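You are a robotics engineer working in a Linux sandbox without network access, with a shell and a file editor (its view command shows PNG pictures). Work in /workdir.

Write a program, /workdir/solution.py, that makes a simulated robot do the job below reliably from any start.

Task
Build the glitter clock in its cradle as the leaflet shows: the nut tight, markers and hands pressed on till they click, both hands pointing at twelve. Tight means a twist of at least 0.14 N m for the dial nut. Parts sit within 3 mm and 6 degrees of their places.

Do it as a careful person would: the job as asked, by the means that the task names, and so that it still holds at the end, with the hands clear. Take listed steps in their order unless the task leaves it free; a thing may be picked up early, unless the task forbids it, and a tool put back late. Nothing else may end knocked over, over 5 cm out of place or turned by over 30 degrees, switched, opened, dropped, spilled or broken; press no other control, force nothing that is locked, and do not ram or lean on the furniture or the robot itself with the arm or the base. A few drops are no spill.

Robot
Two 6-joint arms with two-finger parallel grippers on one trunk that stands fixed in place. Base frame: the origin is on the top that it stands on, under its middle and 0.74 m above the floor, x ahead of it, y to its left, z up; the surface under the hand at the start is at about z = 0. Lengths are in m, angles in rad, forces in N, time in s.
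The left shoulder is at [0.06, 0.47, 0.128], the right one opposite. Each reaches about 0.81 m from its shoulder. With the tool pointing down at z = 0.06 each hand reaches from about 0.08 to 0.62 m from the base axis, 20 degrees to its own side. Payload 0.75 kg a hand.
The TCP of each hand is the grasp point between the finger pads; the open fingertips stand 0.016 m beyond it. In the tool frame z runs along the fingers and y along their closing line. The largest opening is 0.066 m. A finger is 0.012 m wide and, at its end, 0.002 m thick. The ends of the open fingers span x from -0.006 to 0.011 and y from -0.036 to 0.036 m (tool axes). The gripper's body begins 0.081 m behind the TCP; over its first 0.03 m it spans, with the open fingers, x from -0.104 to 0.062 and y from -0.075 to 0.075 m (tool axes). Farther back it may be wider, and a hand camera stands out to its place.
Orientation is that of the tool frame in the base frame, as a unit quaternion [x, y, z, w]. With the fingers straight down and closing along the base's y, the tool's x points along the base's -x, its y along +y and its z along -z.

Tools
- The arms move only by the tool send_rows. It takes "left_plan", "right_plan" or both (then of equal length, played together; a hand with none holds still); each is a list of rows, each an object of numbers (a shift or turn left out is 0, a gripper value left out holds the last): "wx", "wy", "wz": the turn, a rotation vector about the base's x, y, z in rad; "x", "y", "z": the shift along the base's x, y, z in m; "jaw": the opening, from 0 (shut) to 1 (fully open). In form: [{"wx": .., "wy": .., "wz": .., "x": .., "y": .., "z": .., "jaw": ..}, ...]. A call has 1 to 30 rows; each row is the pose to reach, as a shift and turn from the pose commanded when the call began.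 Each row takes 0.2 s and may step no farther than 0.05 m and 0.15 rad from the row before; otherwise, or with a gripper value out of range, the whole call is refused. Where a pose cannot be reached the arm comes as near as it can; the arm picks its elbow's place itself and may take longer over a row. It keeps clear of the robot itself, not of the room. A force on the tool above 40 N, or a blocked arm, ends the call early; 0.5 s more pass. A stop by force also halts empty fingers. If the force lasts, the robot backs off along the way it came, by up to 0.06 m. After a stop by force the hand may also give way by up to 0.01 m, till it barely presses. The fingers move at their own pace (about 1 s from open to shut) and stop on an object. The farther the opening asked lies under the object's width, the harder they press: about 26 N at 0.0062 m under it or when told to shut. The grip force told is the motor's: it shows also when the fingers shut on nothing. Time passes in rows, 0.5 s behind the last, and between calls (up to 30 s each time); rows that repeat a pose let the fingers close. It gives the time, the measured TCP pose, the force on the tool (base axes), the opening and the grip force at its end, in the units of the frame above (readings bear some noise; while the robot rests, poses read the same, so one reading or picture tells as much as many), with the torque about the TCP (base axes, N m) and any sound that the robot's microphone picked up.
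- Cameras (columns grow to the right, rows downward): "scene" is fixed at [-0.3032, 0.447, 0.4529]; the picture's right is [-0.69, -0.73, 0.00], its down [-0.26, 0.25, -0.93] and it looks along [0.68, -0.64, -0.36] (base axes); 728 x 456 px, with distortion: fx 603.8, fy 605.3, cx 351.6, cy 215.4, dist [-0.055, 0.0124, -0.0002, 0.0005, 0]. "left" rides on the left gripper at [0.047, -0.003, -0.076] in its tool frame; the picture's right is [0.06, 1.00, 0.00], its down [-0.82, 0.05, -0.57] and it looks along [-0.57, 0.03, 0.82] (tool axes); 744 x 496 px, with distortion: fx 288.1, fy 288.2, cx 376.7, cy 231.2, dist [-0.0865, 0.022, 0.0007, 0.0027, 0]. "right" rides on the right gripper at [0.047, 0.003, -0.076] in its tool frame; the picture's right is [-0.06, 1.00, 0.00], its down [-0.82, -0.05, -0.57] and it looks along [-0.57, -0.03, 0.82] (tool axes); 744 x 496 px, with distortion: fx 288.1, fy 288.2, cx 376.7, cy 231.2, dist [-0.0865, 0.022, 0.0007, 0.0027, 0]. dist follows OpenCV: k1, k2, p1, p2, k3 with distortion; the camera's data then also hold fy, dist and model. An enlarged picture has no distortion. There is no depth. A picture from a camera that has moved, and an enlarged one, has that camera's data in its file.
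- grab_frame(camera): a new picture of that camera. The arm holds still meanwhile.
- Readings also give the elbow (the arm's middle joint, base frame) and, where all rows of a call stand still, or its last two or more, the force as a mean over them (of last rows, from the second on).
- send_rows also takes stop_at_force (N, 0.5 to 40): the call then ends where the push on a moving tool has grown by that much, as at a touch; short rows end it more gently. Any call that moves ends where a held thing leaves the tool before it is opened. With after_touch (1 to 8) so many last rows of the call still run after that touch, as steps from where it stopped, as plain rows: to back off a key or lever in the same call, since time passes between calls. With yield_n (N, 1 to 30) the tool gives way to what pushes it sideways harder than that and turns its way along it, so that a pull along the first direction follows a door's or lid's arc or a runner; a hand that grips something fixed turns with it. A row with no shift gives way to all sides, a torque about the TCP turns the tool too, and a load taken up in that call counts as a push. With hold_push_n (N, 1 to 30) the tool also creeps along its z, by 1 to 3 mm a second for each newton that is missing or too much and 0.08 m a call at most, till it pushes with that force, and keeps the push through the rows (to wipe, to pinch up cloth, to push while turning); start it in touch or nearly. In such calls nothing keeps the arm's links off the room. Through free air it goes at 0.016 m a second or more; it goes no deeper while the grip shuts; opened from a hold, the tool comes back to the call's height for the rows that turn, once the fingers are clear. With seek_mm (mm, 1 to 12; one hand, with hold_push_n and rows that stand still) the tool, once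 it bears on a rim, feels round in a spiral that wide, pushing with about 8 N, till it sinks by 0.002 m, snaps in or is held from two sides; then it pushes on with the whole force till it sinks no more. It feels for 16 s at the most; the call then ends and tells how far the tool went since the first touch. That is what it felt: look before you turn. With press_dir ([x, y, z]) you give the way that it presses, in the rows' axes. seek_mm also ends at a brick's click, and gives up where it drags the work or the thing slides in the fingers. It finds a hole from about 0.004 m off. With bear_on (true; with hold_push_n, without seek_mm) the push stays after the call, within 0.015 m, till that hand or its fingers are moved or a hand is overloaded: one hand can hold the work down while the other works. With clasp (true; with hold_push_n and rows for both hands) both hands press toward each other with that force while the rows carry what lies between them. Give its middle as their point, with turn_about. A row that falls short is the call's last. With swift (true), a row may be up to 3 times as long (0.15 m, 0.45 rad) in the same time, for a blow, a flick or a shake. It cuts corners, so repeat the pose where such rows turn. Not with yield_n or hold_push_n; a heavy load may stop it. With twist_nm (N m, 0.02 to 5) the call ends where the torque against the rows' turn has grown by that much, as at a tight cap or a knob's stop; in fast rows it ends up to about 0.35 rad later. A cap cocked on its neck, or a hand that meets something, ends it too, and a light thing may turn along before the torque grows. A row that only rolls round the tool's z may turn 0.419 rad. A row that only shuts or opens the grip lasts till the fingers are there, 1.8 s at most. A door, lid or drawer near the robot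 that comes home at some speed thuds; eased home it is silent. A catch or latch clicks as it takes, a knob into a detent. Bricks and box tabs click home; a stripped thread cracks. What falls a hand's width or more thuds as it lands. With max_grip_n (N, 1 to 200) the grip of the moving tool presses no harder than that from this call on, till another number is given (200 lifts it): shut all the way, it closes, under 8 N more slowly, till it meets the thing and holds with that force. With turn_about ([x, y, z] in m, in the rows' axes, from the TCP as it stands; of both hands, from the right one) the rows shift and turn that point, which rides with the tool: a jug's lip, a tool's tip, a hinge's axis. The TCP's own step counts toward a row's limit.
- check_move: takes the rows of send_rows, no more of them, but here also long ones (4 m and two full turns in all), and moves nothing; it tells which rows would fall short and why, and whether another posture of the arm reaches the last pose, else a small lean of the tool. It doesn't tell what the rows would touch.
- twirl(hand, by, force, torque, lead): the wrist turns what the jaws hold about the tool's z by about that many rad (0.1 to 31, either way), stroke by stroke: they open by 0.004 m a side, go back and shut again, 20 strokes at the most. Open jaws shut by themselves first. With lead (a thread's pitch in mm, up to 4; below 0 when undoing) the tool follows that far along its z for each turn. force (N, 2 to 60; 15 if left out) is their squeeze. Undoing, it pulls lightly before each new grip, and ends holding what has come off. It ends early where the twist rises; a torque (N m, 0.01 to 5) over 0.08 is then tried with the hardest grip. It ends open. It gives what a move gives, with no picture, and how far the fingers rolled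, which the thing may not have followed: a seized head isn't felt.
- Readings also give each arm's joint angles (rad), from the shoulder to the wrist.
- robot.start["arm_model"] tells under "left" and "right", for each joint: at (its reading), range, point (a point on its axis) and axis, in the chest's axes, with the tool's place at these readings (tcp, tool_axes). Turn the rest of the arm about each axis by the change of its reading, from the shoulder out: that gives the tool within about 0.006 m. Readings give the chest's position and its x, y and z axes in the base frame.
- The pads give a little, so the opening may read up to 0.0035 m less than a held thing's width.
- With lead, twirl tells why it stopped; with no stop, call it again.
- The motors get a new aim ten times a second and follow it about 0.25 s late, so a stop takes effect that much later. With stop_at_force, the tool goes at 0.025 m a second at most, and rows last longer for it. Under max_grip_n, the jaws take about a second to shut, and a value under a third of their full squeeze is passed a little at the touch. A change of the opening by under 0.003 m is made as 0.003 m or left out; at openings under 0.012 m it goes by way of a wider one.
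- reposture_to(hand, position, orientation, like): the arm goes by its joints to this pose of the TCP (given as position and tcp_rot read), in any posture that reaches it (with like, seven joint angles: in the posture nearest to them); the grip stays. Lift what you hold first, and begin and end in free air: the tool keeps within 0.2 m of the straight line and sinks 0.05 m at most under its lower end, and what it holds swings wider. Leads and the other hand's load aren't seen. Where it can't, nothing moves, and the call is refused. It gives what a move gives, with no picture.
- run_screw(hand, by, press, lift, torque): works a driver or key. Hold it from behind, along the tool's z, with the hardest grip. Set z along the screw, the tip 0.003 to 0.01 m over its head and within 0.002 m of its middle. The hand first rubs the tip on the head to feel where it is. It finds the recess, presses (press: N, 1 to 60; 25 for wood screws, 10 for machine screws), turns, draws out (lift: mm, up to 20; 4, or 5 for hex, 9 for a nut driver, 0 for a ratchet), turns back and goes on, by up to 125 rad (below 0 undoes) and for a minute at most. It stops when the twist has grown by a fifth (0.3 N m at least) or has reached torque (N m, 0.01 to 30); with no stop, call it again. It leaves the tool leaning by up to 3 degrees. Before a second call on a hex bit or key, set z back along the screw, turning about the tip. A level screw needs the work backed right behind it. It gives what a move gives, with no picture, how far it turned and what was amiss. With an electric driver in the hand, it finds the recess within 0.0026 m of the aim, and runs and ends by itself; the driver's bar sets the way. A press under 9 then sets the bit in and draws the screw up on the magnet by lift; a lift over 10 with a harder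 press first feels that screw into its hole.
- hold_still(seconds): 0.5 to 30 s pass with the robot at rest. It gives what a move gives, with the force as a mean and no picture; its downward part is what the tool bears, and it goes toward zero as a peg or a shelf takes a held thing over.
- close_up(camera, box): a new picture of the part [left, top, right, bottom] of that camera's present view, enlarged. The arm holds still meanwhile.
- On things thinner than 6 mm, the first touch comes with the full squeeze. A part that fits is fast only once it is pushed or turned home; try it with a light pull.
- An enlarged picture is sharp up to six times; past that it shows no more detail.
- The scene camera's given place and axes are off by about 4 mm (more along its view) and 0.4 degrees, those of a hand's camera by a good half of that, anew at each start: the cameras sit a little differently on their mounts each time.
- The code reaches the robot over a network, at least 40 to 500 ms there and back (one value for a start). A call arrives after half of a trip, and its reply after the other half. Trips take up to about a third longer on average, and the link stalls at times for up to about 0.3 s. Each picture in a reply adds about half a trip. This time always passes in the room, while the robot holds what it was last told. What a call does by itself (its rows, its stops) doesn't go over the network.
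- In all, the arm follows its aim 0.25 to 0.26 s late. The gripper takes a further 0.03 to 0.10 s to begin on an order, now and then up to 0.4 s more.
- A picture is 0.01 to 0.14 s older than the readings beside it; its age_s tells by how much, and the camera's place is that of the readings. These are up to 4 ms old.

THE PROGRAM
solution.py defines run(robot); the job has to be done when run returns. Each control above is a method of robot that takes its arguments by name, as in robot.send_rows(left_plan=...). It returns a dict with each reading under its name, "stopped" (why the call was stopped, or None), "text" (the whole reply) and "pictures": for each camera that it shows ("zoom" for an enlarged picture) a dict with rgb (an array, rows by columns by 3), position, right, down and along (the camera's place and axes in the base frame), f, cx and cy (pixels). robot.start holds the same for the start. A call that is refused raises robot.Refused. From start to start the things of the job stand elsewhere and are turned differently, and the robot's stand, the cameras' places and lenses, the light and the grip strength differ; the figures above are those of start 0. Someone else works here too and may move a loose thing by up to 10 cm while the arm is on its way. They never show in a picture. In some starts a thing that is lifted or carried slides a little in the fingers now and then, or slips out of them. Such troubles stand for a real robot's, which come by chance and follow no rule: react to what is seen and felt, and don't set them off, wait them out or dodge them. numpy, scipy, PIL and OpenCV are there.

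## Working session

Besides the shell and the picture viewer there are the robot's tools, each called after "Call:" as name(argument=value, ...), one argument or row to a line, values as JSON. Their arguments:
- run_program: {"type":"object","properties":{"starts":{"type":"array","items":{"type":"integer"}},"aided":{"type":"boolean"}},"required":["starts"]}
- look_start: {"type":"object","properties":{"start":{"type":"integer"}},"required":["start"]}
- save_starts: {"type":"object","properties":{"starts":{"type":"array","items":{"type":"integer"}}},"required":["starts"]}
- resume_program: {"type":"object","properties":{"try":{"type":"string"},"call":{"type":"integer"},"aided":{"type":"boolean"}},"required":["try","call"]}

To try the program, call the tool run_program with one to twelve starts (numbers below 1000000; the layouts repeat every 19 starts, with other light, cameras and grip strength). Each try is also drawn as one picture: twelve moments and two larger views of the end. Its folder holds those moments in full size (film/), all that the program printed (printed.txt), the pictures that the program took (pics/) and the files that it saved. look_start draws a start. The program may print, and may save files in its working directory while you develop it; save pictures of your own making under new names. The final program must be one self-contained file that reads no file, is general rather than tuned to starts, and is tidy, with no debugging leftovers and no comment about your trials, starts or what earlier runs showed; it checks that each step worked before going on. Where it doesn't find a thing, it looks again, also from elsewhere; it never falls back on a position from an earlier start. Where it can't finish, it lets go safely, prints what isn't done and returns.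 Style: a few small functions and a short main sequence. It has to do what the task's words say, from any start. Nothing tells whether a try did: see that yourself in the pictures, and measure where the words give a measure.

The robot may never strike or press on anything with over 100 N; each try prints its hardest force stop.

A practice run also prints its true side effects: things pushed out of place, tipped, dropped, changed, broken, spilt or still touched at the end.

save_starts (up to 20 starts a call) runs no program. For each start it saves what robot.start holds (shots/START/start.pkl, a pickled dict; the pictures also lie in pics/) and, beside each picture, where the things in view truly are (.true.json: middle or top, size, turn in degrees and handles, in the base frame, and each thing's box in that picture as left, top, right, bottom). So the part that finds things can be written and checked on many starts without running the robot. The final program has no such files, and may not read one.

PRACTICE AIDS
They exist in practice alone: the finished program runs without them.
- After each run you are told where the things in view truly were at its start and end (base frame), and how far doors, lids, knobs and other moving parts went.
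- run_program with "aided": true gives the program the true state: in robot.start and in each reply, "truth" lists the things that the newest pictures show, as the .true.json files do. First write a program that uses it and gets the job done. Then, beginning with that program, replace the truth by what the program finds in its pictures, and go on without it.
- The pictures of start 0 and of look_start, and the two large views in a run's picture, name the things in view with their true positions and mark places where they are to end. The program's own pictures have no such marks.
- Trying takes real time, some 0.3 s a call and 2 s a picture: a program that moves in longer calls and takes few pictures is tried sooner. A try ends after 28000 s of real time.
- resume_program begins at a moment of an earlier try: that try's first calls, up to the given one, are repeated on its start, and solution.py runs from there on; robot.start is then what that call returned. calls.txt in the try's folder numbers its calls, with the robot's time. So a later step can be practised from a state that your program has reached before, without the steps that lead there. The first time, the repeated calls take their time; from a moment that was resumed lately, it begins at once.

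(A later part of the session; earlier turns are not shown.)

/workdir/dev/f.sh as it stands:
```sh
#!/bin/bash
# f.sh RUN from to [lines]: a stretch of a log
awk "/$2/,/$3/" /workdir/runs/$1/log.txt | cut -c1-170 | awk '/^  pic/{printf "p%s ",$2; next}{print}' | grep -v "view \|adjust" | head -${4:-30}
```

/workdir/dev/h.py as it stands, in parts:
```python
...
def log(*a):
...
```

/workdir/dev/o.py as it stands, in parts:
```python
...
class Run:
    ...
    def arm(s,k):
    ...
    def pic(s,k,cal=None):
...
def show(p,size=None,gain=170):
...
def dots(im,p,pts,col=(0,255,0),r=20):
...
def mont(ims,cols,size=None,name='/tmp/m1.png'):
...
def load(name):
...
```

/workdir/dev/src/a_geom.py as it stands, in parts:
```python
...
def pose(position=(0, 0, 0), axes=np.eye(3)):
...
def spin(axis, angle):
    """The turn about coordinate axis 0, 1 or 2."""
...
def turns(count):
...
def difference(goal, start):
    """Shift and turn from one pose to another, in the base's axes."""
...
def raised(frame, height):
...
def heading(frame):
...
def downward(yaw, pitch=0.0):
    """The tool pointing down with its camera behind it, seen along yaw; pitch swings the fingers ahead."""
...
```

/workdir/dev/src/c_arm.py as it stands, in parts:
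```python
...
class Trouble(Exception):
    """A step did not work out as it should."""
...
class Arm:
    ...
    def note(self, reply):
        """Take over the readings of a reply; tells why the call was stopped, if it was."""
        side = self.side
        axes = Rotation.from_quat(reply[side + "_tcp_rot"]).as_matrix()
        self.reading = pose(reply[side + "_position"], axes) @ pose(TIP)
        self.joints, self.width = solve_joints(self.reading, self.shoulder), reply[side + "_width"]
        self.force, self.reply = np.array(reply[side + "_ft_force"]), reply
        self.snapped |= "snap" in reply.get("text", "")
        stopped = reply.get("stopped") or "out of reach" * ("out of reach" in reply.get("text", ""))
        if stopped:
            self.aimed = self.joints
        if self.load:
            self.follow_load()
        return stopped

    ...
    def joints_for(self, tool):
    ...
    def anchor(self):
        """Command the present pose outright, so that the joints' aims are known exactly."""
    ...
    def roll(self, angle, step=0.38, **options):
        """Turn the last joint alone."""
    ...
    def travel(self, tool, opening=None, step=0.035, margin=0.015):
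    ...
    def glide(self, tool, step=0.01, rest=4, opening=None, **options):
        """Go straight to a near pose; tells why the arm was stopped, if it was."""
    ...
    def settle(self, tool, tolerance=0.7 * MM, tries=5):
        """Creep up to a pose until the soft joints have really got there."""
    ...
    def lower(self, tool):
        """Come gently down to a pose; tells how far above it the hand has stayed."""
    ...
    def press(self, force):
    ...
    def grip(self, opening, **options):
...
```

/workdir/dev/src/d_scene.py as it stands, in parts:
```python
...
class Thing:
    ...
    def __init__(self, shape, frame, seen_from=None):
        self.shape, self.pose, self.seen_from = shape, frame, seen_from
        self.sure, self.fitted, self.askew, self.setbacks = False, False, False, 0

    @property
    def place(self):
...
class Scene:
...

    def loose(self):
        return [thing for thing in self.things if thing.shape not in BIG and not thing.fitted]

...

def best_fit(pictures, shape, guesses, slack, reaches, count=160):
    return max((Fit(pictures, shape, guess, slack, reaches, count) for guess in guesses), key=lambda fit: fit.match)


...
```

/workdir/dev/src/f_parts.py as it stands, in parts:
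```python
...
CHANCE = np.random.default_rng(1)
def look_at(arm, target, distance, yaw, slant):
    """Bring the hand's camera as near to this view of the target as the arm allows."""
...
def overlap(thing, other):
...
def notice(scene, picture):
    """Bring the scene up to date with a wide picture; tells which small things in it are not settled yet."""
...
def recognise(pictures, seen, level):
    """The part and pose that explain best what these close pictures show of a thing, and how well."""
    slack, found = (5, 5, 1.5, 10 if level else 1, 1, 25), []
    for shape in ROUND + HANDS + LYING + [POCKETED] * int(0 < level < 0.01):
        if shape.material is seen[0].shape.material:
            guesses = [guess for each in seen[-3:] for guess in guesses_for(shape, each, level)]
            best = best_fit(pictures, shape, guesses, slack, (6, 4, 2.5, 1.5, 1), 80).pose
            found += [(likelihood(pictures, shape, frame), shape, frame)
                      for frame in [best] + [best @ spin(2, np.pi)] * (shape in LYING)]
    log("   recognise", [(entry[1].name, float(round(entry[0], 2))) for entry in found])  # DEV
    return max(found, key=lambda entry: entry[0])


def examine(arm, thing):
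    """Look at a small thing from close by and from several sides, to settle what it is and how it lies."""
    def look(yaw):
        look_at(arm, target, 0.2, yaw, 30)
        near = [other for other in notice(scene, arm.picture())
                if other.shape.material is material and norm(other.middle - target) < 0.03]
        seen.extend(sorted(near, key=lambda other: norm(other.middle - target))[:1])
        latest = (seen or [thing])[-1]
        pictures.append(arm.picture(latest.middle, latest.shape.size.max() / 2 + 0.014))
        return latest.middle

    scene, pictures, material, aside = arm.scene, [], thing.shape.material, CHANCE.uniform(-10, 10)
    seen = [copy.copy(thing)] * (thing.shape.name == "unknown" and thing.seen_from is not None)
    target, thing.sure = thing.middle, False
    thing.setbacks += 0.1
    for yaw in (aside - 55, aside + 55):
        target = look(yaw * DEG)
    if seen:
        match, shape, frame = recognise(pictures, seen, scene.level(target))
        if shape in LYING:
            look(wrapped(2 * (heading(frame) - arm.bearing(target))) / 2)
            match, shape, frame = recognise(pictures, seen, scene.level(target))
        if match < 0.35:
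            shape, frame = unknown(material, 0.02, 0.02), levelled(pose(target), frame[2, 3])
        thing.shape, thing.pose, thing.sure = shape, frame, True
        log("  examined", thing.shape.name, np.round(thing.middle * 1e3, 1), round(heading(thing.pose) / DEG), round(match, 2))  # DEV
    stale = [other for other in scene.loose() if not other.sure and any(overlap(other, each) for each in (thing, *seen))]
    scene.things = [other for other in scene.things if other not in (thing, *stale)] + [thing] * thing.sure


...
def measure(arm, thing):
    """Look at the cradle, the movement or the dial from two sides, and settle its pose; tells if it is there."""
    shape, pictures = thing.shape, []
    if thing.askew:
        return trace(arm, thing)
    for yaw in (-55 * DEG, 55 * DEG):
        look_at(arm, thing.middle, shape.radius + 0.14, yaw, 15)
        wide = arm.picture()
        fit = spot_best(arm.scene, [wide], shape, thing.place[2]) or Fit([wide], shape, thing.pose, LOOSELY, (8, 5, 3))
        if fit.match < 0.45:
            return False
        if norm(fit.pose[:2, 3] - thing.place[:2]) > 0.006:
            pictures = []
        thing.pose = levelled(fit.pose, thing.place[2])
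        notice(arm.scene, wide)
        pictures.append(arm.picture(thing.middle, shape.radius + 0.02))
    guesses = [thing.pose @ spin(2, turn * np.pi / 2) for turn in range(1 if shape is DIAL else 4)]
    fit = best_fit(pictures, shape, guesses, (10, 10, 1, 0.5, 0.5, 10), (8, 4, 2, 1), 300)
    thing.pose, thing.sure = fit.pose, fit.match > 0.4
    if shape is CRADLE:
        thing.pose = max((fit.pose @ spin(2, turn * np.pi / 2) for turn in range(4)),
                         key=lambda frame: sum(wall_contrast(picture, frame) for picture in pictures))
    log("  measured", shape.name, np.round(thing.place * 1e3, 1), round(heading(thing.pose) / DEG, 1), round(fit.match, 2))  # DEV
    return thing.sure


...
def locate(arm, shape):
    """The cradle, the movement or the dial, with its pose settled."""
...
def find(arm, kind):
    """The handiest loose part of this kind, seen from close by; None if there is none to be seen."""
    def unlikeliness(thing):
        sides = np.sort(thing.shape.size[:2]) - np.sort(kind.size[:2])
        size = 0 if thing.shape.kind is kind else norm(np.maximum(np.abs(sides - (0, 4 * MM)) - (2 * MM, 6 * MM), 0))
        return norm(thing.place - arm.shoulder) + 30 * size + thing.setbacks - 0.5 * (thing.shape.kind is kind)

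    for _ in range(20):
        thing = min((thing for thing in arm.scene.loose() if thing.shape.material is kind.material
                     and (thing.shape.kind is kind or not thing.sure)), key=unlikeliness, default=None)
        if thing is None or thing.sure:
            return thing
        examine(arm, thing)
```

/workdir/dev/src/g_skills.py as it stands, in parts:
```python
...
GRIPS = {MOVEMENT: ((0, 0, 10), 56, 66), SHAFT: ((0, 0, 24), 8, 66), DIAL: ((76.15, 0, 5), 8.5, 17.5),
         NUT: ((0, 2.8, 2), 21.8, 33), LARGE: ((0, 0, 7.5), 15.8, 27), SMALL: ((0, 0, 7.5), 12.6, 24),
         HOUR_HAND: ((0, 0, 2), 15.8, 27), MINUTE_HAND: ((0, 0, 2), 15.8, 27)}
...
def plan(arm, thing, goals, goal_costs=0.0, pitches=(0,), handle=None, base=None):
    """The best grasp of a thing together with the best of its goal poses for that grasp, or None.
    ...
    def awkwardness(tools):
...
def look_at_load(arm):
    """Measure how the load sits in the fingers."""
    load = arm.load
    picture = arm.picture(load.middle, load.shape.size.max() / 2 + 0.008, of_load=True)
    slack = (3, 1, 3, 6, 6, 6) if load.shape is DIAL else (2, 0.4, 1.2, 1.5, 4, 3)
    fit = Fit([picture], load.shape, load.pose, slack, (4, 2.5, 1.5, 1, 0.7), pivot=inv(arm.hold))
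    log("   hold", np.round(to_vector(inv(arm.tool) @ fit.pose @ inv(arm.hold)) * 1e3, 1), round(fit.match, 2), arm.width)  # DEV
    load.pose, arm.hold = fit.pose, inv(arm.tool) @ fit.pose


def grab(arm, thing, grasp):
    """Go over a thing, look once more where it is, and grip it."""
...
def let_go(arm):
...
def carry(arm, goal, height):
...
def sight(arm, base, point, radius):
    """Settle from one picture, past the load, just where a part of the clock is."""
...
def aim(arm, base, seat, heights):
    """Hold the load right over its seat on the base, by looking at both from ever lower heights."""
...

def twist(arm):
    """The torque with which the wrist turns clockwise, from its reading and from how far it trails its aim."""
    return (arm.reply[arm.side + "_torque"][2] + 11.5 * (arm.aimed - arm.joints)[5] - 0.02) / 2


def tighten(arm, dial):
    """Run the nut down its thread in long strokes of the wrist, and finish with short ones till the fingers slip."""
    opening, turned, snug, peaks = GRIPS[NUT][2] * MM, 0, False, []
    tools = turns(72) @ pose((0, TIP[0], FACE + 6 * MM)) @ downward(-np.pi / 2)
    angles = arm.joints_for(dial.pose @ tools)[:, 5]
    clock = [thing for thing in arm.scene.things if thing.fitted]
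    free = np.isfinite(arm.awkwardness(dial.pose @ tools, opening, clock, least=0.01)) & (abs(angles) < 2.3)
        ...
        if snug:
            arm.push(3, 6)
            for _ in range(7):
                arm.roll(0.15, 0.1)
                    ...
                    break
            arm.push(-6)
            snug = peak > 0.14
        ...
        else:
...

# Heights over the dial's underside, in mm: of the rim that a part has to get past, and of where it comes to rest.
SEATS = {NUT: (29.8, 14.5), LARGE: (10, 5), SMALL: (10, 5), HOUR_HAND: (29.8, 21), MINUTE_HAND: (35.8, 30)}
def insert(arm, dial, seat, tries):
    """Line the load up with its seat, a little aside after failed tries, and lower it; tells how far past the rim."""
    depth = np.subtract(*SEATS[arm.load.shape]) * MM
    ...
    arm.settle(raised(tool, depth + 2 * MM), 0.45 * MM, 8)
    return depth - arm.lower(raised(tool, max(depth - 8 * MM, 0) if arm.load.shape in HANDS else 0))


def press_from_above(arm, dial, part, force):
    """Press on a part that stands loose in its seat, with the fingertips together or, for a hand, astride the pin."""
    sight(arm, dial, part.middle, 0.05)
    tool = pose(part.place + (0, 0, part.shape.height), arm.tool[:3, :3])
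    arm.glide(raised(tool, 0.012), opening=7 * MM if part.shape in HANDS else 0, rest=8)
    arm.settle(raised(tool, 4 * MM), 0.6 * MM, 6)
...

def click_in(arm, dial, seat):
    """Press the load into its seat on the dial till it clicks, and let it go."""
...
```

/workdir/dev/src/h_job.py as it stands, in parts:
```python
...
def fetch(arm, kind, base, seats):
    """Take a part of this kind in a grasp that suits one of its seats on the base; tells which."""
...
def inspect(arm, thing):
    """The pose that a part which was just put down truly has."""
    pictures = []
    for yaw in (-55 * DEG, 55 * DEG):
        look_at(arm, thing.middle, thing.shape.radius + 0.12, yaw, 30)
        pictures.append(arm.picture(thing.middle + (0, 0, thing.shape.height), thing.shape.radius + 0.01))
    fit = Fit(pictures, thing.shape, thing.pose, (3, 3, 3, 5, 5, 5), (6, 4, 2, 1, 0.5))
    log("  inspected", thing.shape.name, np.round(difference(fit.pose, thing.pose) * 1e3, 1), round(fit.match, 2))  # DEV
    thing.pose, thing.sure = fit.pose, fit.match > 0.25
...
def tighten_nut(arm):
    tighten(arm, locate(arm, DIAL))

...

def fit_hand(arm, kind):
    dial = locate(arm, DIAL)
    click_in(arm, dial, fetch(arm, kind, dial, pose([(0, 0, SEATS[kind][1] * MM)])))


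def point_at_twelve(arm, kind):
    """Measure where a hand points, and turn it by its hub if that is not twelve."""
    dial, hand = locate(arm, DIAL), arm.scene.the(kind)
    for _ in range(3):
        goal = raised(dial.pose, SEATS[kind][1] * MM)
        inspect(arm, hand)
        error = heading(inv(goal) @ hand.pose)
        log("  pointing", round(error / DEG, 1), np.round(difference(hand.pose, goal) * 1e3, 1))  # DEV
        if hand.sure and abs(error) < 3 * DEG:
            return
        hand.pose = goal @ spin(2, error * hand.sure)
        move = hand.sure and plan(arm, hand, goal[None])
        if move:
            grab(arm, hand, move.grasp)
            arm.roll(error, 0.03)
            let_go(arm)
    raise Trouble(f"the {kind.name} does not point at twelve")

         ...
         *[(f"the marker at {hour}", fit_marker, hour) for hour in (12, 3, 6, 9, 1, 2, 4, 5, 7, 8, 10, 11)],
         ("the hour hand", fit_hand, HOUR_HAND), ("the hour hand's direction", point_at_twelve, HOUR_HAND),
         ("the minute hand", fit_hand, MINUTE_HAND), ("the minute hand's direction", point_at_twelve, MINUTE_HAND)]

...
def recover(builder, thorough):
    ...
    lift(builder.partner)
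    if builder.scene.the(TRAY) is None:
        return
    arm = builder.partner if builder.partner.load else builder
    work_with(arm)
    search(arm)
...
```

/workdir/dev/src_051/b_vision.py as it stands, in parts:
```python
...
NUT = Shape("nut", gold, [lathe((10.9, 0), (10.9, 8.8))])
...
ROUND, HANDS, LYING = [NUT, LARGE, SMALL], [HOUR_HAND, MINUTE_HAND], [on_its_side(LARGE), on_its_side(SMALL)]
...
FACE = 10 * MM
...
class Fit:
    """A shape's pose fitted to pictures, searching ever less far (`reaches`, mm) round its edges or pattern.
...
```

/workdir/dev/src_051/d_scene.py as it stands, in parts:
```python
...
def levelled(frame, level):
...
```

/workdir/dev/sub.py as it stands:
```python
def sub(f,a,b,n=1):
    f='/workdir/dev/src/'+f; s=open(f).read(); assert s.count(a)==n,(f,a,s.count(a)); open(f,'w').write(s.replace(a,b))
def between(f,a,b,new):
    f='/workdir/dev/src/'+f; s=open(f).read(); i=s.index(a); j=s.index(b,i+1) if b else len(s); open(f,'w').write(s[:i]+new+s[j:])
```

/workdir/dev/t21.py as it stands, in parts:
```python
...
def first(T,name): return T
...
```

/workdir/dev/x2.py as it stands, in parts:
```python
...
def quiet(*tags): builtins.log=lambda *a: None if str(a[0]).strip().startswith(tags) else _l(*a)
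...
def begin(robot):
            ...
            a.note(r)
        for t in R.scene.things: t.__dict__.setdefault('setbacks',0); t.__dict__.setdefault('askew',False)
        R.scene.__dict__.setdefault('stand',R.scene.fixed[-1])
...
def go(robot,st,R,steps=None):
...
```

```bash
cd /workdir/dev; cp -r src src_054; cat > p55.py <<'EOF'
from sub import *
sub('c_arm.py','''        self.snapped |= "snap" in reply.get("text", "")
        stopped = reply.get("stopped") or "out of reach" * ("out of reach" in reply.get("text", ""))
''','''        text = reply.get("text", "")
        if "snap" in text or "pop" in text:
            self.snapped = text.rfind("snap") > text.rfind("pop")
        stopped = reply.get("stopped") or "out of reach" * ("out of reach" in text)
''')
sub('d_scene.py','''        self.sure, self.fitted, self.askew, self.setbacks = False, False, False, 0
''','''        self.sure, self.fitted, self.askew, self.setbacks, self.turned = False, False, False, 0, 0
''')
sub('d_scene.py','''def best_fit(pictures, shape, guesses, slack, reaches, count=160):
    return max((Fit(pictures, shape, guess, slack, reaches, count) for guess in guesses), key=lambda fit: fit.match)
''','''def best_fit(pictures, shape, guesses, *details, **options):
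    return max((Fit(pictures, shape, guess, *details, **options) for guess in guesses), key=lambda fit: fit.match)
''')
sub('g_skills.py','''    """Measure how the load sits in the fingers."""''','''    """Measure how the load sits in the fingers; a clock hand may have rolled between them."""''')
sub('g_skills.py','''    fit = Fit([picture], load.shape, load.pose, slack, (4, 2.5, 1.5, 1, 0.7), pivot=inv(arm.hold))
''','''    rolls = spin(2, np.array([0, -7, 7, -14, 14, -21, 21] if load.shape in HANDS else [0]) * DEG)
    fit = best_fit([picture], load.shape, load.pose @ rolls, slack, (4, 2.5, 1.5, 1, 0.7), pivot=inv(arm.hold))
''')
between('g_skills.py','def tighten(arm, dial):','# Heights over the dial','''def best_stroke(arm, dial, opening):
    """The grasp of the nut from which the wrist can turn farthest, and how far that is."""
    tools = turns(72) @ pose((0, TIP[0], FACE + 6 * MM)) @ downward(-np.pi / 2)
    angles = arm.joints_for(dial.pose @ tools)[:, 5]
    clock = [thing for thing in arm.scene.things if thing.fitted]
    free = np.isfinite(arm.awkwardness(dial.pose @ tools, opening, clock, least=0.01)) & (abs(angles) < 2.3)
    spans = [np.min(angles[~free & (angles > angle)], initial=2.3) - angle - 0.1 for angle in angles] * free
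    if spans.max() < 0.8:
        raise Trouble("there is no room to turn the nut")
    return tools[spans.argmax()], spans.max()


def wrench(arm):
    """Turn on in small steps till the nut is tight or the fingers slip on it; tells the greatest twist."""
    peak = 0
    for _ in range(7):
        arm.roll(0.15, 0.1)
        peak = max(peak, twist(arm))
        log("    twist", round(twist(arm), 2), arm.width)  # DEV
        if peak > 0.27 or peak > 0.17 and twist(arm) < peak - 0.06:
            break
    return peak


def tighten(arm, dial, nut):
    """Run the nut down its thread in long strokes and finish with short ones, pushing so that the cradle stays put."""
    opening, snug, peaks = GRIPS[NUT][2] * MM, False, []
    tool, span = best_stroke(arm, dial, opening)
    arm.anchor()
    arm.travel(raised(dial.pose @ tool, 0.03), opening)
    for _ in range(int(THREAD / span) + 15):
        left = 0 if snug else THREAD - nut.turned
        sight(arm, dial, dial.middle, 0.05)
        arm.settle(raised(dial.pose @ tool, -min(nut.turned / 12, 2.5) * MM), MM if left > 0.5 else 0.6 * MM)
        start, push = arm.joints[5], 6 * (left < 10)
        arm.grip(0)
        if abs(arm.width / MM - GRIPS[NUT][1] + 1) > 2.5:
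            arm.grip(opening)
            raise Trouble("the nut is not on its thread")
        arm.push(push / 2, push)
        if left > 0.5:
            snug = stopped = arm.roll(min(span, left), 0.15 if push else 0.38, twist_nm=0.12)
        else:
            stopped, peak = False, wrench(arm)
            snug = peak > 0.14
            peaks += [peak] * int(snug)
        if not stopped:
            arm.push(-push)
        nut.turned += arm.joints[5] - start
        log("   stroke", round(nut.turned, 1), np.round(peaks, 2).tolist(), np.round((inv(dial.pose) @ arm.tool @ pose(-TIP * (1, 0, 0)))[:3, 3] * 1e3, 1))  # DEV
        arm.grip(opening)
        if stopped:
            arm.anchor()
        arm.roll(start - arm.joints[5])
        if sum(peak > 0.22 for peak in peaks) >= 2 or len(peaks) >= 4:
            break
    arm.glide(raised(arm.tool, 0.03))
    if max(peaks, default=0) < 0.19:
        raise Trouble("the nut does not get tight")


''')
sub('g_skills.py','''def twist(arm):''','''THREAD = 37.5  # How far the nut turns freely before it meets the dial, in rad.


def twist(arm):''')
sub('g_skills.py','''    """Line the load up with its seat, a little aside after failed tries, and lower it; tells how far past the rim."""''',
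'''    """Line the load up with its seat, a little aside after failed tries, and lower it.

    Tells how far it has got past the rim; sliding off sideways does not count as that.
    """''')
sub('g_skills.py','''    return depth - arm.lower(raised(tool, max(depth - 8 * MM, 0) if arm.load.shape in HANDS else 0))
''','''    arm.lower(raised(tool, max(depth - 8 * MM, 0) if arm.load.shape in HANDS else 0))
    miss = difference(arm.tool, tool)
    return depth - miss[2] - max(norm(miss[:2]) - 1.5 * MM, 0)
''')
between('g_skills.py','def click_in(arm',None,'''def release(arm, dial, seat):
    """Let go of a part in its seat, and press on it from above unless it has clicked; failing that, it is loose."""
    part = arm.load
    let_go(arm)
    part.pose, part.sure, part.askew = dial.pose @ seat, True, True
    for force in (29, 34, 38):
        if not arm.snapped:
            press_from_above(arm, dial, part, force)
    if not arm.snapped:
        raise Trouble(f"the {part.shape.name} has not clicked")
    part.pose, part.fitted, part.askew = dial.pose @ seat, True, False


def click_in(arm, dial, seat):
    """Press the load into its seat on the dial till it clicks, and let it go."""
    shape, depth, arm.snapped = arm.load.shape, np.subtract(*SEATS[arm.load.shape]) * MM, False
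    carry(arm, dial.pose @ seat, depth + 25 * MM)
    aim(arm, dial, seat, [depth + 20 * MM])
    for tries in range(10):
        depth = insert(arm, dial, seat, tries)
        if depth > 0.7 * MM or tries:
            arm.press(min(27 + 2 * tries, 33))
        log("   pressed", tries, round(depth * 1e3, 1), arm.snapped)  # DEV
        if arm.snapped or depth > (1.6 + (shape in HANDS) - 0.1 * tries) * MM:
            return release(arm, dial, seat)
    raise Trouble(f"the {shape.name} does not go in")
''')
EOF
python3 p55.py; sed -n '/^def insert/,/^def press_from/p' src/g_skills.py
```

```text
def insert(arm, dial, seat, tries):
    """Line the load up with its seat, a little aside after failed tries, and lower it.

    Tells how far it has got past the rim; sliding off sideways does not count as that.
    """
    depth = np.subtract(*SEATS[arm.load.shape]) * MM
    arm.glide(raised(dial.pose @ seat, depth + 8 * MM) @ inv(arm.hold), step=0.005)
    aim(arm, dial, seat, [depth + 8 * MM])
    aside = (tries > 1) * 0.7 * MM * np.array([np.cos(2.4 * tries), np.sin(2.4 * tries), 0])
    tool = pose(aside) @ dial.pose @ seat @ inv(arm.hold)
    arm.settle(raised(tool, depth + 2 * MM), 0.45 * MM, 8)
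    arm.lower(raised(tool, max(depth - 8 * MM, 0) if arm.load.shape in HANDS else 0))
    miss = difference(arm.tool, tool)
    return depth - miss[2] - max(norm(miss[:2]) - 1.5 * MM, 0)


def press_from_above(arm, dial, part, force):
```

```bash
cd /workdir/dev; cat > p56.py <<'EOF'
from sub import *
sub('g_skills.py','''        start, push = arm.joints[5], 6 * (left < 10)
''','''        start = arm.joints[5]
''')
sub('g_skills.py','''        arm.push(push / 2, push)
''','''        arm.push(3, 6)
''')
sub('g_skills.py','0.15 if push else 0.38, twist_nm','0.15 if left < 10 else 0.38, twist_nm')
sub('g_skills.py','arm.push(-push)','arm.push(-6)')
sub('g_skills.py','''def press_from_above(arm, dial, part, force):
''','''def press_from_above(arm, dial, seat, part, force):
''')
sub('g_skills.py','''    sight(arm, dial, part.middle, 0.05)
    tool = pose(part.place''','''    sight(arm, dial, part.middle, 0.05)
    part.pose = dial.pose @ seat
    tool = pose(part.place''')
sub('g_skills.py','''    part.pose, part.sure, part.askew = dial.pose @ seat, True, True
''','''    part.pose, part.sure, part.fitted, part.askew = dial.pose @ seat, True, False, True
''')
sub('g_skills.py','press_from_above(arm, dial, part, force)','press_from_above(arm, dial, seat, part, force)')
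sub('g_skills.py','''    part.pose, part.fitted, part.askew = dial.pose @ seat, True, False
''','''    part.fitted, part.askew = True, False
''')
sub('h_job.py','''    fit = Fit(pictures, thing.shape, thing.pose, (3, 3, 3, 5, 5, 5), (6, 4, 2, 1, 0.5))
''','''    guesses = thing.pose @ turns(45 if thing.shape in HANDS else 1)
    fit = best_fit(pictures, thing.shape, guesses, (3, 3, 3, 5, 5, 5), (6, 4, 2, 1, 0.5))
''')
sub('h_job.py','tighten(arm, locate(arm, DIAL))','tighten(arm, locate(arm, DIAL), next(nut for nut in arm.scene.things if nut.shape is NUT and nut.fitted))')
between('h_job.py','def fit_hand(arm','STEPS = ','''def fit_hand(arm, kind):
    """Press a hand on, measure where it points, and turn it by its hub if that is not twelve."""
    dial, seat = locate(arm, DIAL), pose((0, 0, SEATS[kind][1] * MM))
    if not arm.scene.built_in(kind):
        click_in(arm, dial, fetch(arm, kind, dial, seat[None]))
    hand = arm.scene.built_in(kind)
    for _ in range(3):
        error = heading(inv(dial.pose) @ inspect(arm, hand))
        log("  pointing", round(error / DEG, 1), np.round(difference(hand.pose, dial.pose @ seat) * 1e3, 1))  # DEV
        if hand.sure and abs(error) < 3 * DEG:
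            return
        hand.pose = dial.pose @ seat @ spin(2, error * hand.sure)
        move = hand.sure and plan(arm, hand, dial.pose @ seat[None])
        if move:
            arm.snapped = True
            grab(arm, hand, move.grasp)
            arm.roll(error, 0.03)
            release(arm, dial, seat)
    raise Trouble(f"the {kind.name} does not point at twelve")


''')
sub('h_job.py','''         ("the hour hand", fit_hand, HOUR_HAND), ("the hour hand's direction", point_at_twelve, HOUR_HAND),
         ("the minute hand", fit_hand, MINUTE_HAND), ("the minute hand's direction", point_at_twelve, MINUTE_HAND)]''',
'''         ("the hour hand", fit_hand, HOUR_HAND), ("the minute hand", fit_hand, MINUTE_HAND)]''')
sub('h_job.py','next(nut for nut in arm.scene.things if nut.shape is NUT and nut.fitted))','arm.scene.built_in(NUT))')
sub('d_scene.py','''    def loose(self):''','''    def built_in(self, shape):
        return next((thing for thing in self.things if thing.shape is shape and thing.fitted), None)

    def loose(self):''')
sub('f_parts.py','''        thing.pose = levelled(fit.pose, thing.place[2])
        notice(arm.scene, wide)''','''        arm.scene.move(thing, levelled(fit.pose, thing.place[2]))
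        notice(arm.scene, wide)''')
sub('f_parts.py','''    thing.pose, thing.sure = fit.pose, fit.match > 0.4
    if shape is CRADLE:''','''    arm.scene.move(thing, fit.pose)
    thing.sure = fit.match > 0.4
    if shape is CRADLE:''')
EOF
python3 p56.py; sed -n '/^def grab/,/^def take/p' src/g_skills.py | tail -8
```

```text
        arm.grip(opening * MM)
        raise Trouble(f"the fingers did not get hold of the {shape.name}")
    centring = pose((0, (inv(grasp) - inv(arm.tool) @ thing.pose)[1, 3], 0))
    arm.hold, arm.held_width = centring @ inv(arm.tool) @ thing.pose @ shape.laying, arm.width
    arm.load, thing.shape, thing.askew = thing, shape.kind, False


def take(arm, thing, grasp):
```

```bash
cd /workdir/dev; cat > p57.py <<'EOF'
from sub import *
sub('f_parts.py','''    slack, found = (5, 5, 1.5, 10 if level else 1, 1, 25), []''','''    slack, found = (5, 5, 3 if level > 0.01 else 1.5, 10 if level else 1, 1, 25), []''')
sub('f_parts.py','''        thing.shape, thing.pose, thing.sure = shape, frame, True
''','''        thing.shape, thing.pose = shape, frame
        thing.sure = not any(other.fitted and other.shape not in BIG and overlap(other, thing) for other in scene.things)
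''')
sub('f_parts.py','''    """The handiest loose part of this kind, seen from close by; None if there is none to be seen."""''',
'''    """The handiest loose part of this kind, seen from close by, or None; what lies on the dial comes first."""''')
sub('f_parts.py','''        return norm(thing.place - arm.shoulder) + 30 * size + thing.setbacks - 0.5 * (thing.shape.kind is kind)
''','''        return (norm(thing.place - arm.shoulder) + 30 * size + thing.setbacks
                - 0.5 * (thing.shape.kind is kind) - 1.5 * (thing.place[2] > 0.03))
''')
sub('h_job.py','''    if builder.scene.the(TRAY) is None:
        return
''','''    if builder.scene.the(TRAY) is None:
        return
    builder.scene.the(DIAL).sure = False
''')
sub('h_job.py','''    pictures = []
    for yaw in (-55 * DEG, 55 * DEG):
        look_at(arm, thing.middle, thing.shape.radius + 0.12, yaw, 30)
''','''    pictures = []
    for yaw in CHANCE.uniform(-10, 10) + np.array([-55, 55]):
        look_at(arm, thing.middle, thing.shape.radius + 0.12, yaw * DEG, 30)
''')
EOF
python3 p57.py; python3 - <<'EOF'
import sys; sys.path.insert(0,'/workdir/dev')
from o import *
r=Run('054_start23'); ims=[]
for k in (92,93,94):
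    p=r.pic(k); im=show(p)
    for n,T in r.meta[95]['things']:
        if n=='unknown' and T[2,3]>.03: dots(im,p,T[:3,3]+(0,0,.008),r=50)
        if n=='dial': print(T[:3,3])
    ims.append(cv2.resize(im,(744,496)))
mont(ims,3)
EOF
grep -n "pic 9[2345] " /workdir/runs/054_start23/log.txt; grep -h "CHECKPOINT s03\|CHECKPOINT s18" /workdir/runs/054_*/log.txt
```

```text
[ 0.3743 -0.233   0.0418]
[ 0.3743 -0.233   0.0418]
[ 0.3743 -0.233   0.0418]
238:  pic 92 call 301 t 543.6
239:  pic 93 call 303 t 548.5
240:  pic 94 call 304 t 548.5
244:  pic 95 call 306 t 553.5
CHECKPOINT s03 call 161 t 309.7
CHECKPOINT s18 call 1094 t 2087.2
CHECKPOINT s03 call 182 t 353.5
CHECKPOINT s03 call 144 t 258.3
CHECKPOINT s18 call 917 t 1655.3
CHECKPOINT s03 call 310 t 681.7
CHECKPOINT s18 call 1017 t 2174.3
CHECKPOINT s03 call 197 t 355.2
CHECKPOINT s18 call 913 t 1631.9
CHECKPOINT s03 call 208 t 407.3
CHECKPOINT s18 call 989 t 1949.0
CHECKPOINT s03 call 152 t 328.5
CHECKPOINT s18 call 1055 t 2264.4
CHECKPOINT s03 call 211 t 446.4
CHECKPOINT s18 call 1029 t 2131.7
```

View /tmp/m1.png

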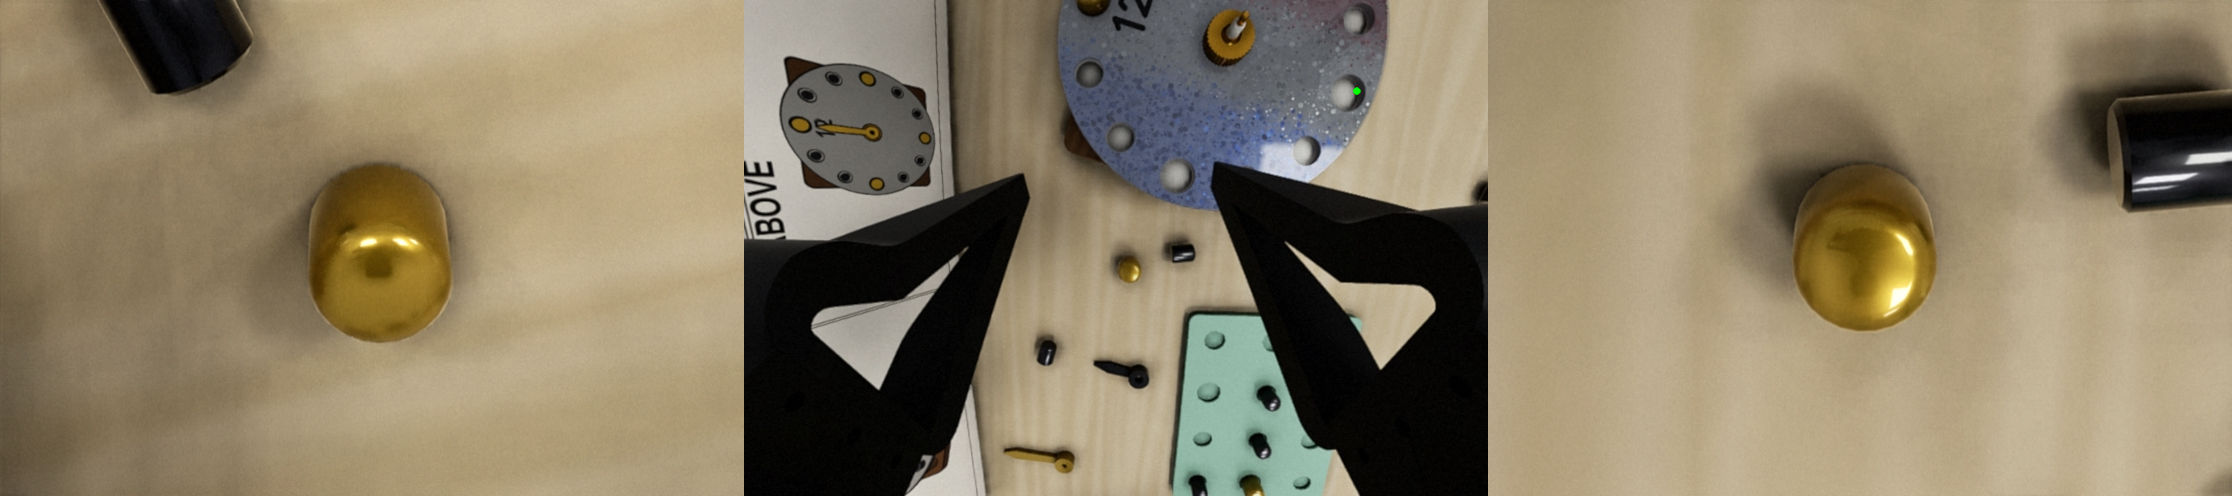

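```bash
cd /workdir/dev; sed -i "s/t.__dict__.setdefault('askew',False)/t.__dict__.setdefault('askew',False); t.__dict__.setdefault('turned',0)/" x2.py; cat > /workdir/solution.py <<'EOF'
import sys; sys.path.insert(0,'/workdir/dev')
from x2 import *
cv2.setNumThreads(1); LIMIT[:]=2600,4000; quiet('settle')
def run(robot):
    robot,st,R,L=begin(robot)
    d=st['done']
    go(robot,st,R,[4] if d==4 else [18] if d==19 else [d]); T(robot)
EOF
```

```text
(no output)
```

```bash
cd /workdir/dev; cat > p58.py <<'EOF'
from sub import *
sub('f_parts.py','''    seen = [copy.copy(thing)] * (thing.shape.name == "unknown" and thing.seen_from is not None)
    target, thing.sure = thing.middle, False
''','''    seen = [copy.copy(thing)] * (thing.shape.name == "unknown" and thing.seen_from is not None)
    target, thing.sure, from_afar = thing.middle, False, len(seen)
''')
sub('f_parts.py','''        thing.sure = not any(other.fitted and other.shape not in BIG and overlap(other, thing) for other in scene.things)
''','''        fitted = any(other.fitted and other.shape not in BIG and overlap(other, thing) for other in scene.things)
        thing.sure = (match >= 0.35 or len(seen) > from_afar) and not fitted
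''')
EOF
python3 p58.py; sed -n '/^def examine/,/^def trace/p' src/f_parts.py | tail -22
```

```text
    scene, pictures, material, aside = arm.scene, [], thing.shape.material, CHANCE.uniform(-10, 10)
    seen = [copy.copy(thing)] * (thing.shape.name == "unknown" and thing.seen_from is not None)
    target, thing.sure, from_afar = thing.middle, False, len(seen)
    thing.setbacks += 0.1
    for yaw in (aside - 55, aside + 55):
        target = look(yaw * DEG)
    if seen:
        match, shape, frame = recognise(pictures, seen, scene.level(target))
        if shape in LYING:
            look(wrapped(2 * (heading(frame) - arm.bearing(target))) / 2)
            match, shape, frame = recognise(pictures, seen, scene.level(target))
        if match < 0.35:
            shape, frame = unknown(material, 0.02, 0.02), levelled(pose(target), frame[2, 3])
        thing.shape, thing.pose = shape, frame
        fitted = any(other.fitted and other.shape not in BIG and overlap(other, thing) for other in scene.things)
        thing.sure = (match >= 0.35 or len(seen) > from_afar) and not fitted
        log("  examined", thing.shape.name, np.round(thing.middle * 1e3, 1), round(heading(thing.pose) / DEG), round(match, 2))  # DEV
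    stale = [other for other in scene.loose() if not other.sure and any(overlap(other, each) for each in (thing, *seen))]
    scene.things = [other for other in scene.things if other not in (thing, *stale)] + [thing] * thing.sure


def trace(arm, movement):
```

Call:
resume_program(
  try="054_start28",
  call=211,
  aided=true,
)

```text
start 28: the program ran to its end; ended at 683 s after 114 calls; force stops 0; side effects: none; picture: runs/055_start28/film.png
truly, at the start (base frame, m): clock cradle middle [0.406, -0.217, 0.021], turned 64.0 degrees; clock movement middle [0.24, -0.389, 0.024], turned 173.0 degrees; glitter clock dial middle [0.388, -0.481, 0.05], turned -83.0 degrees; dial nut middle [0.455, -0.046, 0.005], turned 125.0 degrees; small hour marker middle [0.263, 0.078, 0.012], turned -90.0 degrees; small hour marker middle [0.308, 0.033, 0.012], turned -90.0 degrees; large hour marker middle [0.308, 0.078, 0.012], turned -90.0 degrees; small hour marker middle [0.353, 0.033, 0.012], turned -90.0 degrees; small hour marker middle [0.263, -0.012, 0.012], turned -90.0 degrees; large hour marker middle [0.308, -0.057, 0.012], turned -90.0 degrees; small hour marker middle [0.284, -0.188, 0.007], turned 105.0 degrees; small hour marker middle [0.308, -0.012, 0.012], turned -90.0 degrees; large hour marker middle [0.353, -0.012, 0.012], turned -90.0 degrees; small hour marker middle [0.41, 0.08, 0.007], turned 122.0 degrees; small hour marker middle [0.353, -0.057, 0.012], turned -90.0 degrees; large hour marker middle [0.263, 0.033, 0.012], turned -90.0 degrees
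truly, at the end (base frame, m): clock cradle middle [0.406, -0.218, 0.021], turned 64.0 degrees; clock movement middle [0.401, -0.216, 0.053], turned 63.0 degrees; glitter clock dial middle [0.406, -0.218, 0.047], turned 62.0 degrees; dial nut middle [0.405, -0.218, 0.056], turned 33.0 degrees; small hour marker middle [0.263, 0.078, 0.012], turned -90.0 degrees; small hour marker middle [0.308, 0.033, 0.012], turned -90.0 degrees; large hour marker middle [0.308, 0.078, 0.012], turned -90.0 degrees; small hour marker middle [0.353, 0.033, 0.012], turned -90.0 degrees; small hour marker middle [0.263, -0.012, 0.012], turned -90.0 degrees; large hour marker middle [0.308, -0.057, 0.012], turned -90.0 degrees; small hour marker middle [0.284, -0.188, 0.007], turned 105.0 degrees; small hour marker middle [0.308, -0.012, 0.012], turned -90.0 degrees; large hour marker middle [0.353, -0.012, 0.012], turned -90.0 degrees; small hour marker middle [0.41, 0.08, 0.007], turned 122.0 degrees; small hour marker middle [0.353, -0.057, 0.012], turned -90.0 degrees; large hour marker middle [0.263, 0.033, 0.012], turned -90.0 degrees
```

```bash
cd /workdir; dev/f.sh 055_start28 "STEP" "FINISHED" 200 | sed 's/^p[0-9]* *//' | cut -c1-130
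```

```text
STEP tightening the nut 0 t 446.4 call 211
sight [ -0.5  -0.6   0.6  -0.2   1.1   1.3] 0.67 247
   stroke 4.4 [] [  0.0   0.3  15.0]
sight [  0.0   0.0  -0.3   0.6   0.5 -11.3] 0.63 209
   stroke 8.9 [] [ -0.7   0.0  15.3]
sight [  0.1  -0.0   0.0   0.1  -0.1 -10.7] 0.63 209
   stroke 13.3 [] [ -0.0   0.4  15.9]
sight [ -0.3  -0.1  -0.1  -0.1   0.2  -2.4] 0.63 211
   stroke 17.7 [] [ -0.1  -0.0  15.6]
sight [  0.3  -0.1   0.1  -0.4  -0.0  -7.3] 0.64 211
   stroke 22.1 [] [ -0.1   0.3  15.9]
sight [ -0.0   0.1  -0.0  -0.4  -0.0   7.2] 0.63 208
   stroke 26.6 [] [  0.1   0.2  15.9]
sight [ -0.1   0.2  -0.1  -0.5   0.2   0.2] 0.64 208
   stroke 31.0 [] [ -0.3   0.2  15.9]
sight [ -0.2  -0.1   0.2   1.0  -0.2 -12.3] 0.64 210
   stroke 35.4 [] [ -0.3   0.2  15.7]
sight [  0.1  -0.1  -0.0  -0.5   0.0  10.1] 0.64 209
   stroke 37.5 [] [  0.1   0.2  15.7]
sight [ -0.1  -0.1  -0.1  -0.1  -0.0  -0.0] 0.65 209
    twist 0.1 0.0208
    twist 0.17 0.0208
    twist 0.16 0.0208
    twist 0.18 0.0205
    twist 0.17 0.0202
    twist 0.27 0.0202
   stroke 38.4 [0.27] [ -0.2   0.1  14.4]
sight [  0.1   0.1  -0.1   0.5   0.1  -8.8] 0.64 211
    twist 0.18 0.0208
    twist 0.12 0.0205
   stroke 38.7 [0.27, 0.18] [ -0.4  -0.0  14.6]
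sight [  0.0  -0.4   0.1  -0.1  -0.3  -2.1] 0.63 209
    twist 0.21 0.0208
    twist 0.11 0.0205
   stroke 38.9 [0.27, 0.18, 0.21] [  0.1   0.1  14.8]
sight [ -0.2   0.0  -0.1   0.4   0.1   0.1] 0.64 207
    twist 0.26 0.0208
    twist 0.12 0.0205
   stroke 39.2 [0.27, 0.18, 0.21, 0.26] [  0.1   1.2  14.3]
  cpu 4.4
CHECKPOINT s04 call 323 t 676.7
STEP clear 0 t 676.7 call 323
FINISHED 682.1 324
```

Call:
resume_program(
  try="054_start24",
  call=1017,
  aided=true,
)

```text
start 24: the program ran to its end; ended at 2274 s after 46 calls; force stops 0; side effects: none; picture: runs/056_start24/film.png
truly, at the start (base frame, m): clock cradle middle [0.368, -0.194, 0.021], turned -90.0 degrees; clock movement middle [0.225, -0.426, 0.024], turned -25.0 degrees; glitter clock dial middle [0.4, -0.463, 0.05], turned -69.0 degrees; dial nut middle [0.497, -0.039, 0.005], turned -17.0 degrees; small hour marker middle [0.256, 0.082, 0.012], turned -88.0 degrees; small hour marker middle [0.303, 0.039, 0.012], turned -88.0 degrees; large hour marker middle [0.301, 0.084, 0.012], turned -88.0 degrees; small hour marker middle [0.348, 0.04, 0.012], turned -88.0 degrees; small hour marker middle [0.26, -0.008, 0.012], turned -88.0 degrees; large hour marker middle [0.306, -0.051, 0.012], turned -88.0 degrees; small hour marker middle [0.252, -0.105, 0.007], turned -43.0 degrees; small hour marker middle [0.305, -0.006, 0.012], turned -88.0 degrees; large hour marker middle [0.457, -0.081, 0.008], turned -56.0 degrees; small hour marker middle [0.346, 0.085, 0.012], turned -88.0 degrees; small hour marker middle [0.351, -0.049, 0.012], turned -88.0 degrees; large hour marker middle [0.258, 0.037, 0.012], turned -88.0 degrees
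truly, at the end (base frame, m): clock cradle middle [0.365, -0.196, 0.021], turned -91.0 degrees; clock movement middle [0.37, -0.196, 0.053], turned -91.0 degrees; glitter clock dial middle [0.366, -0.196, 0.047], turned -91.0 degrees; dial nut middle [0.365, -0.196, 0.056], turned -12.0 degrees; small hour marker middle [0.423, -0.164, 0.055], turned -105.0 degrees; small hour marker middle [0.308, -0.228, 0.055], turned 164.0 degrees; large hour marker middle [0.366, -0.13, 0.055], turned -127.0 degrees; small hour marker middle [0.333, -0.139, 0.055], turned 153.0 degrees; small hour marker middle [0.398, -0.254, 0.055], turned -45.0 degrees; large hour marker middle [0.432, -0.197, 0.055], turned -102.0 degrees; small hour marker middle [0.422, -0.23, 0.055], turned 170.0 degrees; small hour marker middle [0.332, -0.253, 0.055], turned 7.0 degrees; large hour marker middle [0.3, -0.195, 0.055], turned -134.0 degrees; small hour marker middle [0.399, -0.139, 0.055], turned 46.0 degrees; small hour marker middle [0.309, -0.162, 0.055], turned 167.0 degrees; large hour marker middle [0.365, -0.262, 0.055], turned 174.0 degrees
```

```bash
cd /workdir; dev/f.sh 056_start24 "STEP" "FINISHED" 200 | cut -c1-130; cat > /workdir/solution.py <<'EOF'
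import sys; sys.path.insert(0,'/workdir/dev')
from x2 import *
cv2.setNumThreads(1); LIMIT[:]=2600,4000; quiet('settle')
def run(robot):
    robot,st,R,L=begin(robot)
    arm=R; dial=R.scene.the(DIAL); opening=.033
    tool,span=best_stroke(arm,dial,opening)
    arm.anchor(); arm.travel(raised(dial.pose@tool,.03),opening); T(robot,(' nut','dial'))
    for nm in (.1,.14,.18,.22,.28):
        sight(arm,dial,dial.middle,.05); arm.settle(raised(dial.pose@tool,-2.5*MM),.6*MM); start=arm.joints[5]
        arm.grip(0); arm.push(6,12); t0=arm.reply['right_torque'][2]
        s=arm.roll(.6,.02,twist_nm=nm); log('TEST',nm,bool(s),round(arm.joints[5]-start,3),t0,arm.reply['right_torque'][2])
        if not s: arm.push(-12)
        arm.grip(opening); arm.anchor(); arm.roll(start-arm.joints[5]); T(robot,(' nut','dial'))
EOF
```

```text
STEP the minute hand 0 t 2174.3 call 1017
p1 p2 p3 p4    recognise [('nut', 0.1), ('large marker', 0.11), ('minute hand', 0.8), ('lying large marker', 0.15), ('lying large 
  examined minute hand [426.3   8.7   4.9] -163 0.8
  plan minute hand right 5.3 4.2
p5    hover [  0.0  -0.1  -0.2   0.2  -1.0  -5.7] 0.61
   down [ -0.9  -0.4  -1.8  -2.3   2.1   6.2]
   gripped 0.0148 [ -0.5  -0.4  -1.0  -2.3   2.6   2.2]
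p6    hold [  0.4   0.1   0.7   2.5  17.0   6.5] 0.93 0.0148
p7    hold [ -1.5  -0.3   0.1  24.2 -16.1 141.9] 0.42 0.0144
p8    sight [ -0.3  -0.0   0.0  -1.0   2.1  -5.0] 0.49 147
p9    hold [ -0.3   0.0  -0.2   1.2  -3.4  25.2] 0.57 0.0144
p10    sight [  0.3  -0.0  -0.1   0.8   0.6  -0.4] 0.44 128
   lower [ -0.2   0.9   0.7   3.1   3.6   3.6] [ -2.5  -0.9  -1.1]
  [1053 send_rows] None ['heard: snap']
   pressed 0 5.1 True
p11 p12   inspected minute hand [ -0.4   0.3  -0.1  29.4  -5.3  -1.7] 0.52
  pointing -0.1 [ -0.4   0.3  -0.1  29.4  -5.3  -1.7]
  cpu 3.0
CHECKPOINT s18 call 1061 t 2269.1
STEP clear 0 t 2269.1 call 1061
FINISHED 2273.0 1062
```

Call:
resume_program(
  try="055_start28",
  call=112,
  aided=true,
)

```text
start 28: the program crashed; ended at 240 s after 0 calls; force stops 0; side effects: ck movement is still touched; picture: runs/057_start28/film.png
truly, at the start (base frame, m): clock cradle middle [0.406, -0.217, 0.021], turned 64.0 degrees; clock movement middle [0.24, -0.389, 0.024], turned 173.0 degrees; glitter clock dial middle [0.388, -0.481, 0.05], turned -83.0 degrees; dial nut middle [0.455, -0.046, 0.005], turned 125.0 degrees; small hour marker middle [0.263, 0.078, 0.012], turned -90.0 degrees; small hour marker middle [0.308, 0.033, 0.012], turned -90.0 degrees; large hour marker middle [0.308, 0.078, 0.012], turned -90.0 degrees; small hour marker middle [0.353, 0.033, 0.012], turned -90.0 degrees; small hour marker middle [0.263, -0.012, 0.012], turned -90.0 degrees; large hour marker middle [0.308, -0.057, 0.012], turned -90.0 degrees; small hour marker middle [0.284, -0.188, 0.007], turned 105.0 degrees; small hour marker middle [0.308, -0.012, 0.012], turned -90.0 degrees; large hour marker middle [0.353, -0.012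, 0.012], turned -90.0 degrees; small hour marker middle [0.41, 0.08, 0.007], turned 122.0 degrees; small hour marker middle [0.353, -0.057, 0.012], turned -90.0 degrees; large hour marker middle [0.263, 0.033, 0.012], turned -90.0 degrees
truly, at the end (base frame, m): clock cradle middle [0.406, -0.217, 0.021], turned 64.0 degrees; clock movement middle [0.4, -0.215, 0.064], turned 64.0 degrees; glitter clock dial middle [0.388, -0.481, 0.05], turned -83.0 degrees; dial nut middle [0.455, -0.046, 0.005], turned 125.0 degrees; small hour marker middle [0.263, 0.078, 0.012], turned -90.0 degrees; small hour marker middle [0.308, 0.033, 0.012], turned -90.0 degrees; large hour marker middle [0.308, 0.078, 0.012], turned -90.0 degrees; small hour marker middle [0.353, 0.033, 0.012], turned -90.0 degrees; small hour marker middle [0.263, -0.012, 0.012], turned -90.0 degrees; large hour marker middle [0.308, -0.057, 0.012], turned -90.0 degrees; small hour marker middle [0.284, -0.188, 0.007], turned 105.0 degrees; small hour marker middle [0.308, -0.012, 0.012], turned -90.0 degrees; large hour marker middle [0.353, -0.012, 0.012], turned -90.0 degrees; small hour marker middle [0.41, 0.08, 0.007], turned 122.0 degrees; small hour marker middle [0.353, -0.057, 0.012], turned -90.0 degrees; large hour marker middle [0.263, 0.033, 0.012], turned -90.0 degrees
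Traceback (most recent call last):
  File "solution.py", line 7, in run
    tool,span=best_stroke(arm,dial,opening)
              ~~~~~~~~~~~^^^^^^^^^^^^^^^^^^
  File "/workdir/dev/src/g_skills.py", line 205, in best_stroke
    raise Trouble("there is no room to turn the nut")
c_arm.Trouble: there is no room to turn the nut
```

Call:
resume_program(
  try="055_start28",
  call=323,
  aided=true,
)

```text
start 28: the program ran to its end; ended at 772 s after 59 calls; force stops 0; side effects: none; picture: runs/058_start28/film.png
truly, at the start (base frame, m): clock cradle middle [0.406, -0.217, 0.021], turned 64.0 degrees; clock movement middle [0.24, -0.389, 0.024], turned 173.0 degrees; glitter clock dial middle [0.388, -0.481, 0.05], turned -83.0 degrees; dial nut middle [0.455, -0.046, 0.005], turned 125.0 degrees; small hour marker middle [0.263, 0.078, 0.012], turned -90.0 degrees; small hour marker middle [0.308, 0.033, 0.012], turned -90.0 degrees; large hour marker middle [0.308, 0.078, 0.012], turned -90.0 degrees; small hour marker middle [0.353, 0.033, 0.012], turned -90.0 degrees; small hour marker middle [0.263, -0.012, 0.012], turned -90.0 degrees; large hour marker middle [0.308, -0.057, 0.012], turned -90.0 degrees; small hour marker middle [0.284, -0.188, 0.007], turned 105.0 degrees; small hour marker middle [0.308, -0.012, 0.012], turned -90.0 degrees; large hour marker middle [0.353, -0.012, 0.012], turned -90.0 degrees; small hour marker middle [0.41, 0.08, 0.007], turned 122.0 degrees; small hour marker middle [0.353, -0.057, 0.012], turned -90.0 degrees; large hour marker middle [0.263, 0.033, 0.012], turned -90.0 degrees
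truly, at the end (base frame, m): clock cradle middle [0.406, -0.218, 0.021], turned 64.0 degrees; clock movement middle [0.401, -0.216, 0.053], turned 63.0 degrees; glitter clock dial middle [0.406, -0.218, 0.047], turned 62.0 degrees; dial nut middle [0.406, -0.218, 0.056], turned 32.0 degrees; small hour marker middle [0.263, 0.078, 0.012], turned -90.0 degrees; small hour marker middle [0.308, 0.033, 0.012], turned -90.0 degrees; large hour marker middle [0.308, 0.078, 0.012], turned -90.0 degrees; small hour marker middle [0.353, 0.033, 0.012], turned -90.0 degrees; small hour marker middle [0.263, -0.012, 0.012], turned -90.0 degrees; large hour marker middle [0.308, -0.057, 0.012], turned -90.0 degrees; small hour marker middle [0.284, -0.188, 0.007], turned 105.0 degrees; small hour marker middle [0.308, -0.012, 0.012], turned -90.0 degrees; large hour marker middle [0.353, -0.012, 0.012], turned -90.0 degrees; small hour marker middle [0.41, 0.08, 0.007], turned 122.0 degrees; small hour marker middle [0.353, -0.057, 0.012], turned -90.0 degrees; large hour marker middle [0.263, 0.033, 0.012], turned -90.0 degrees
```

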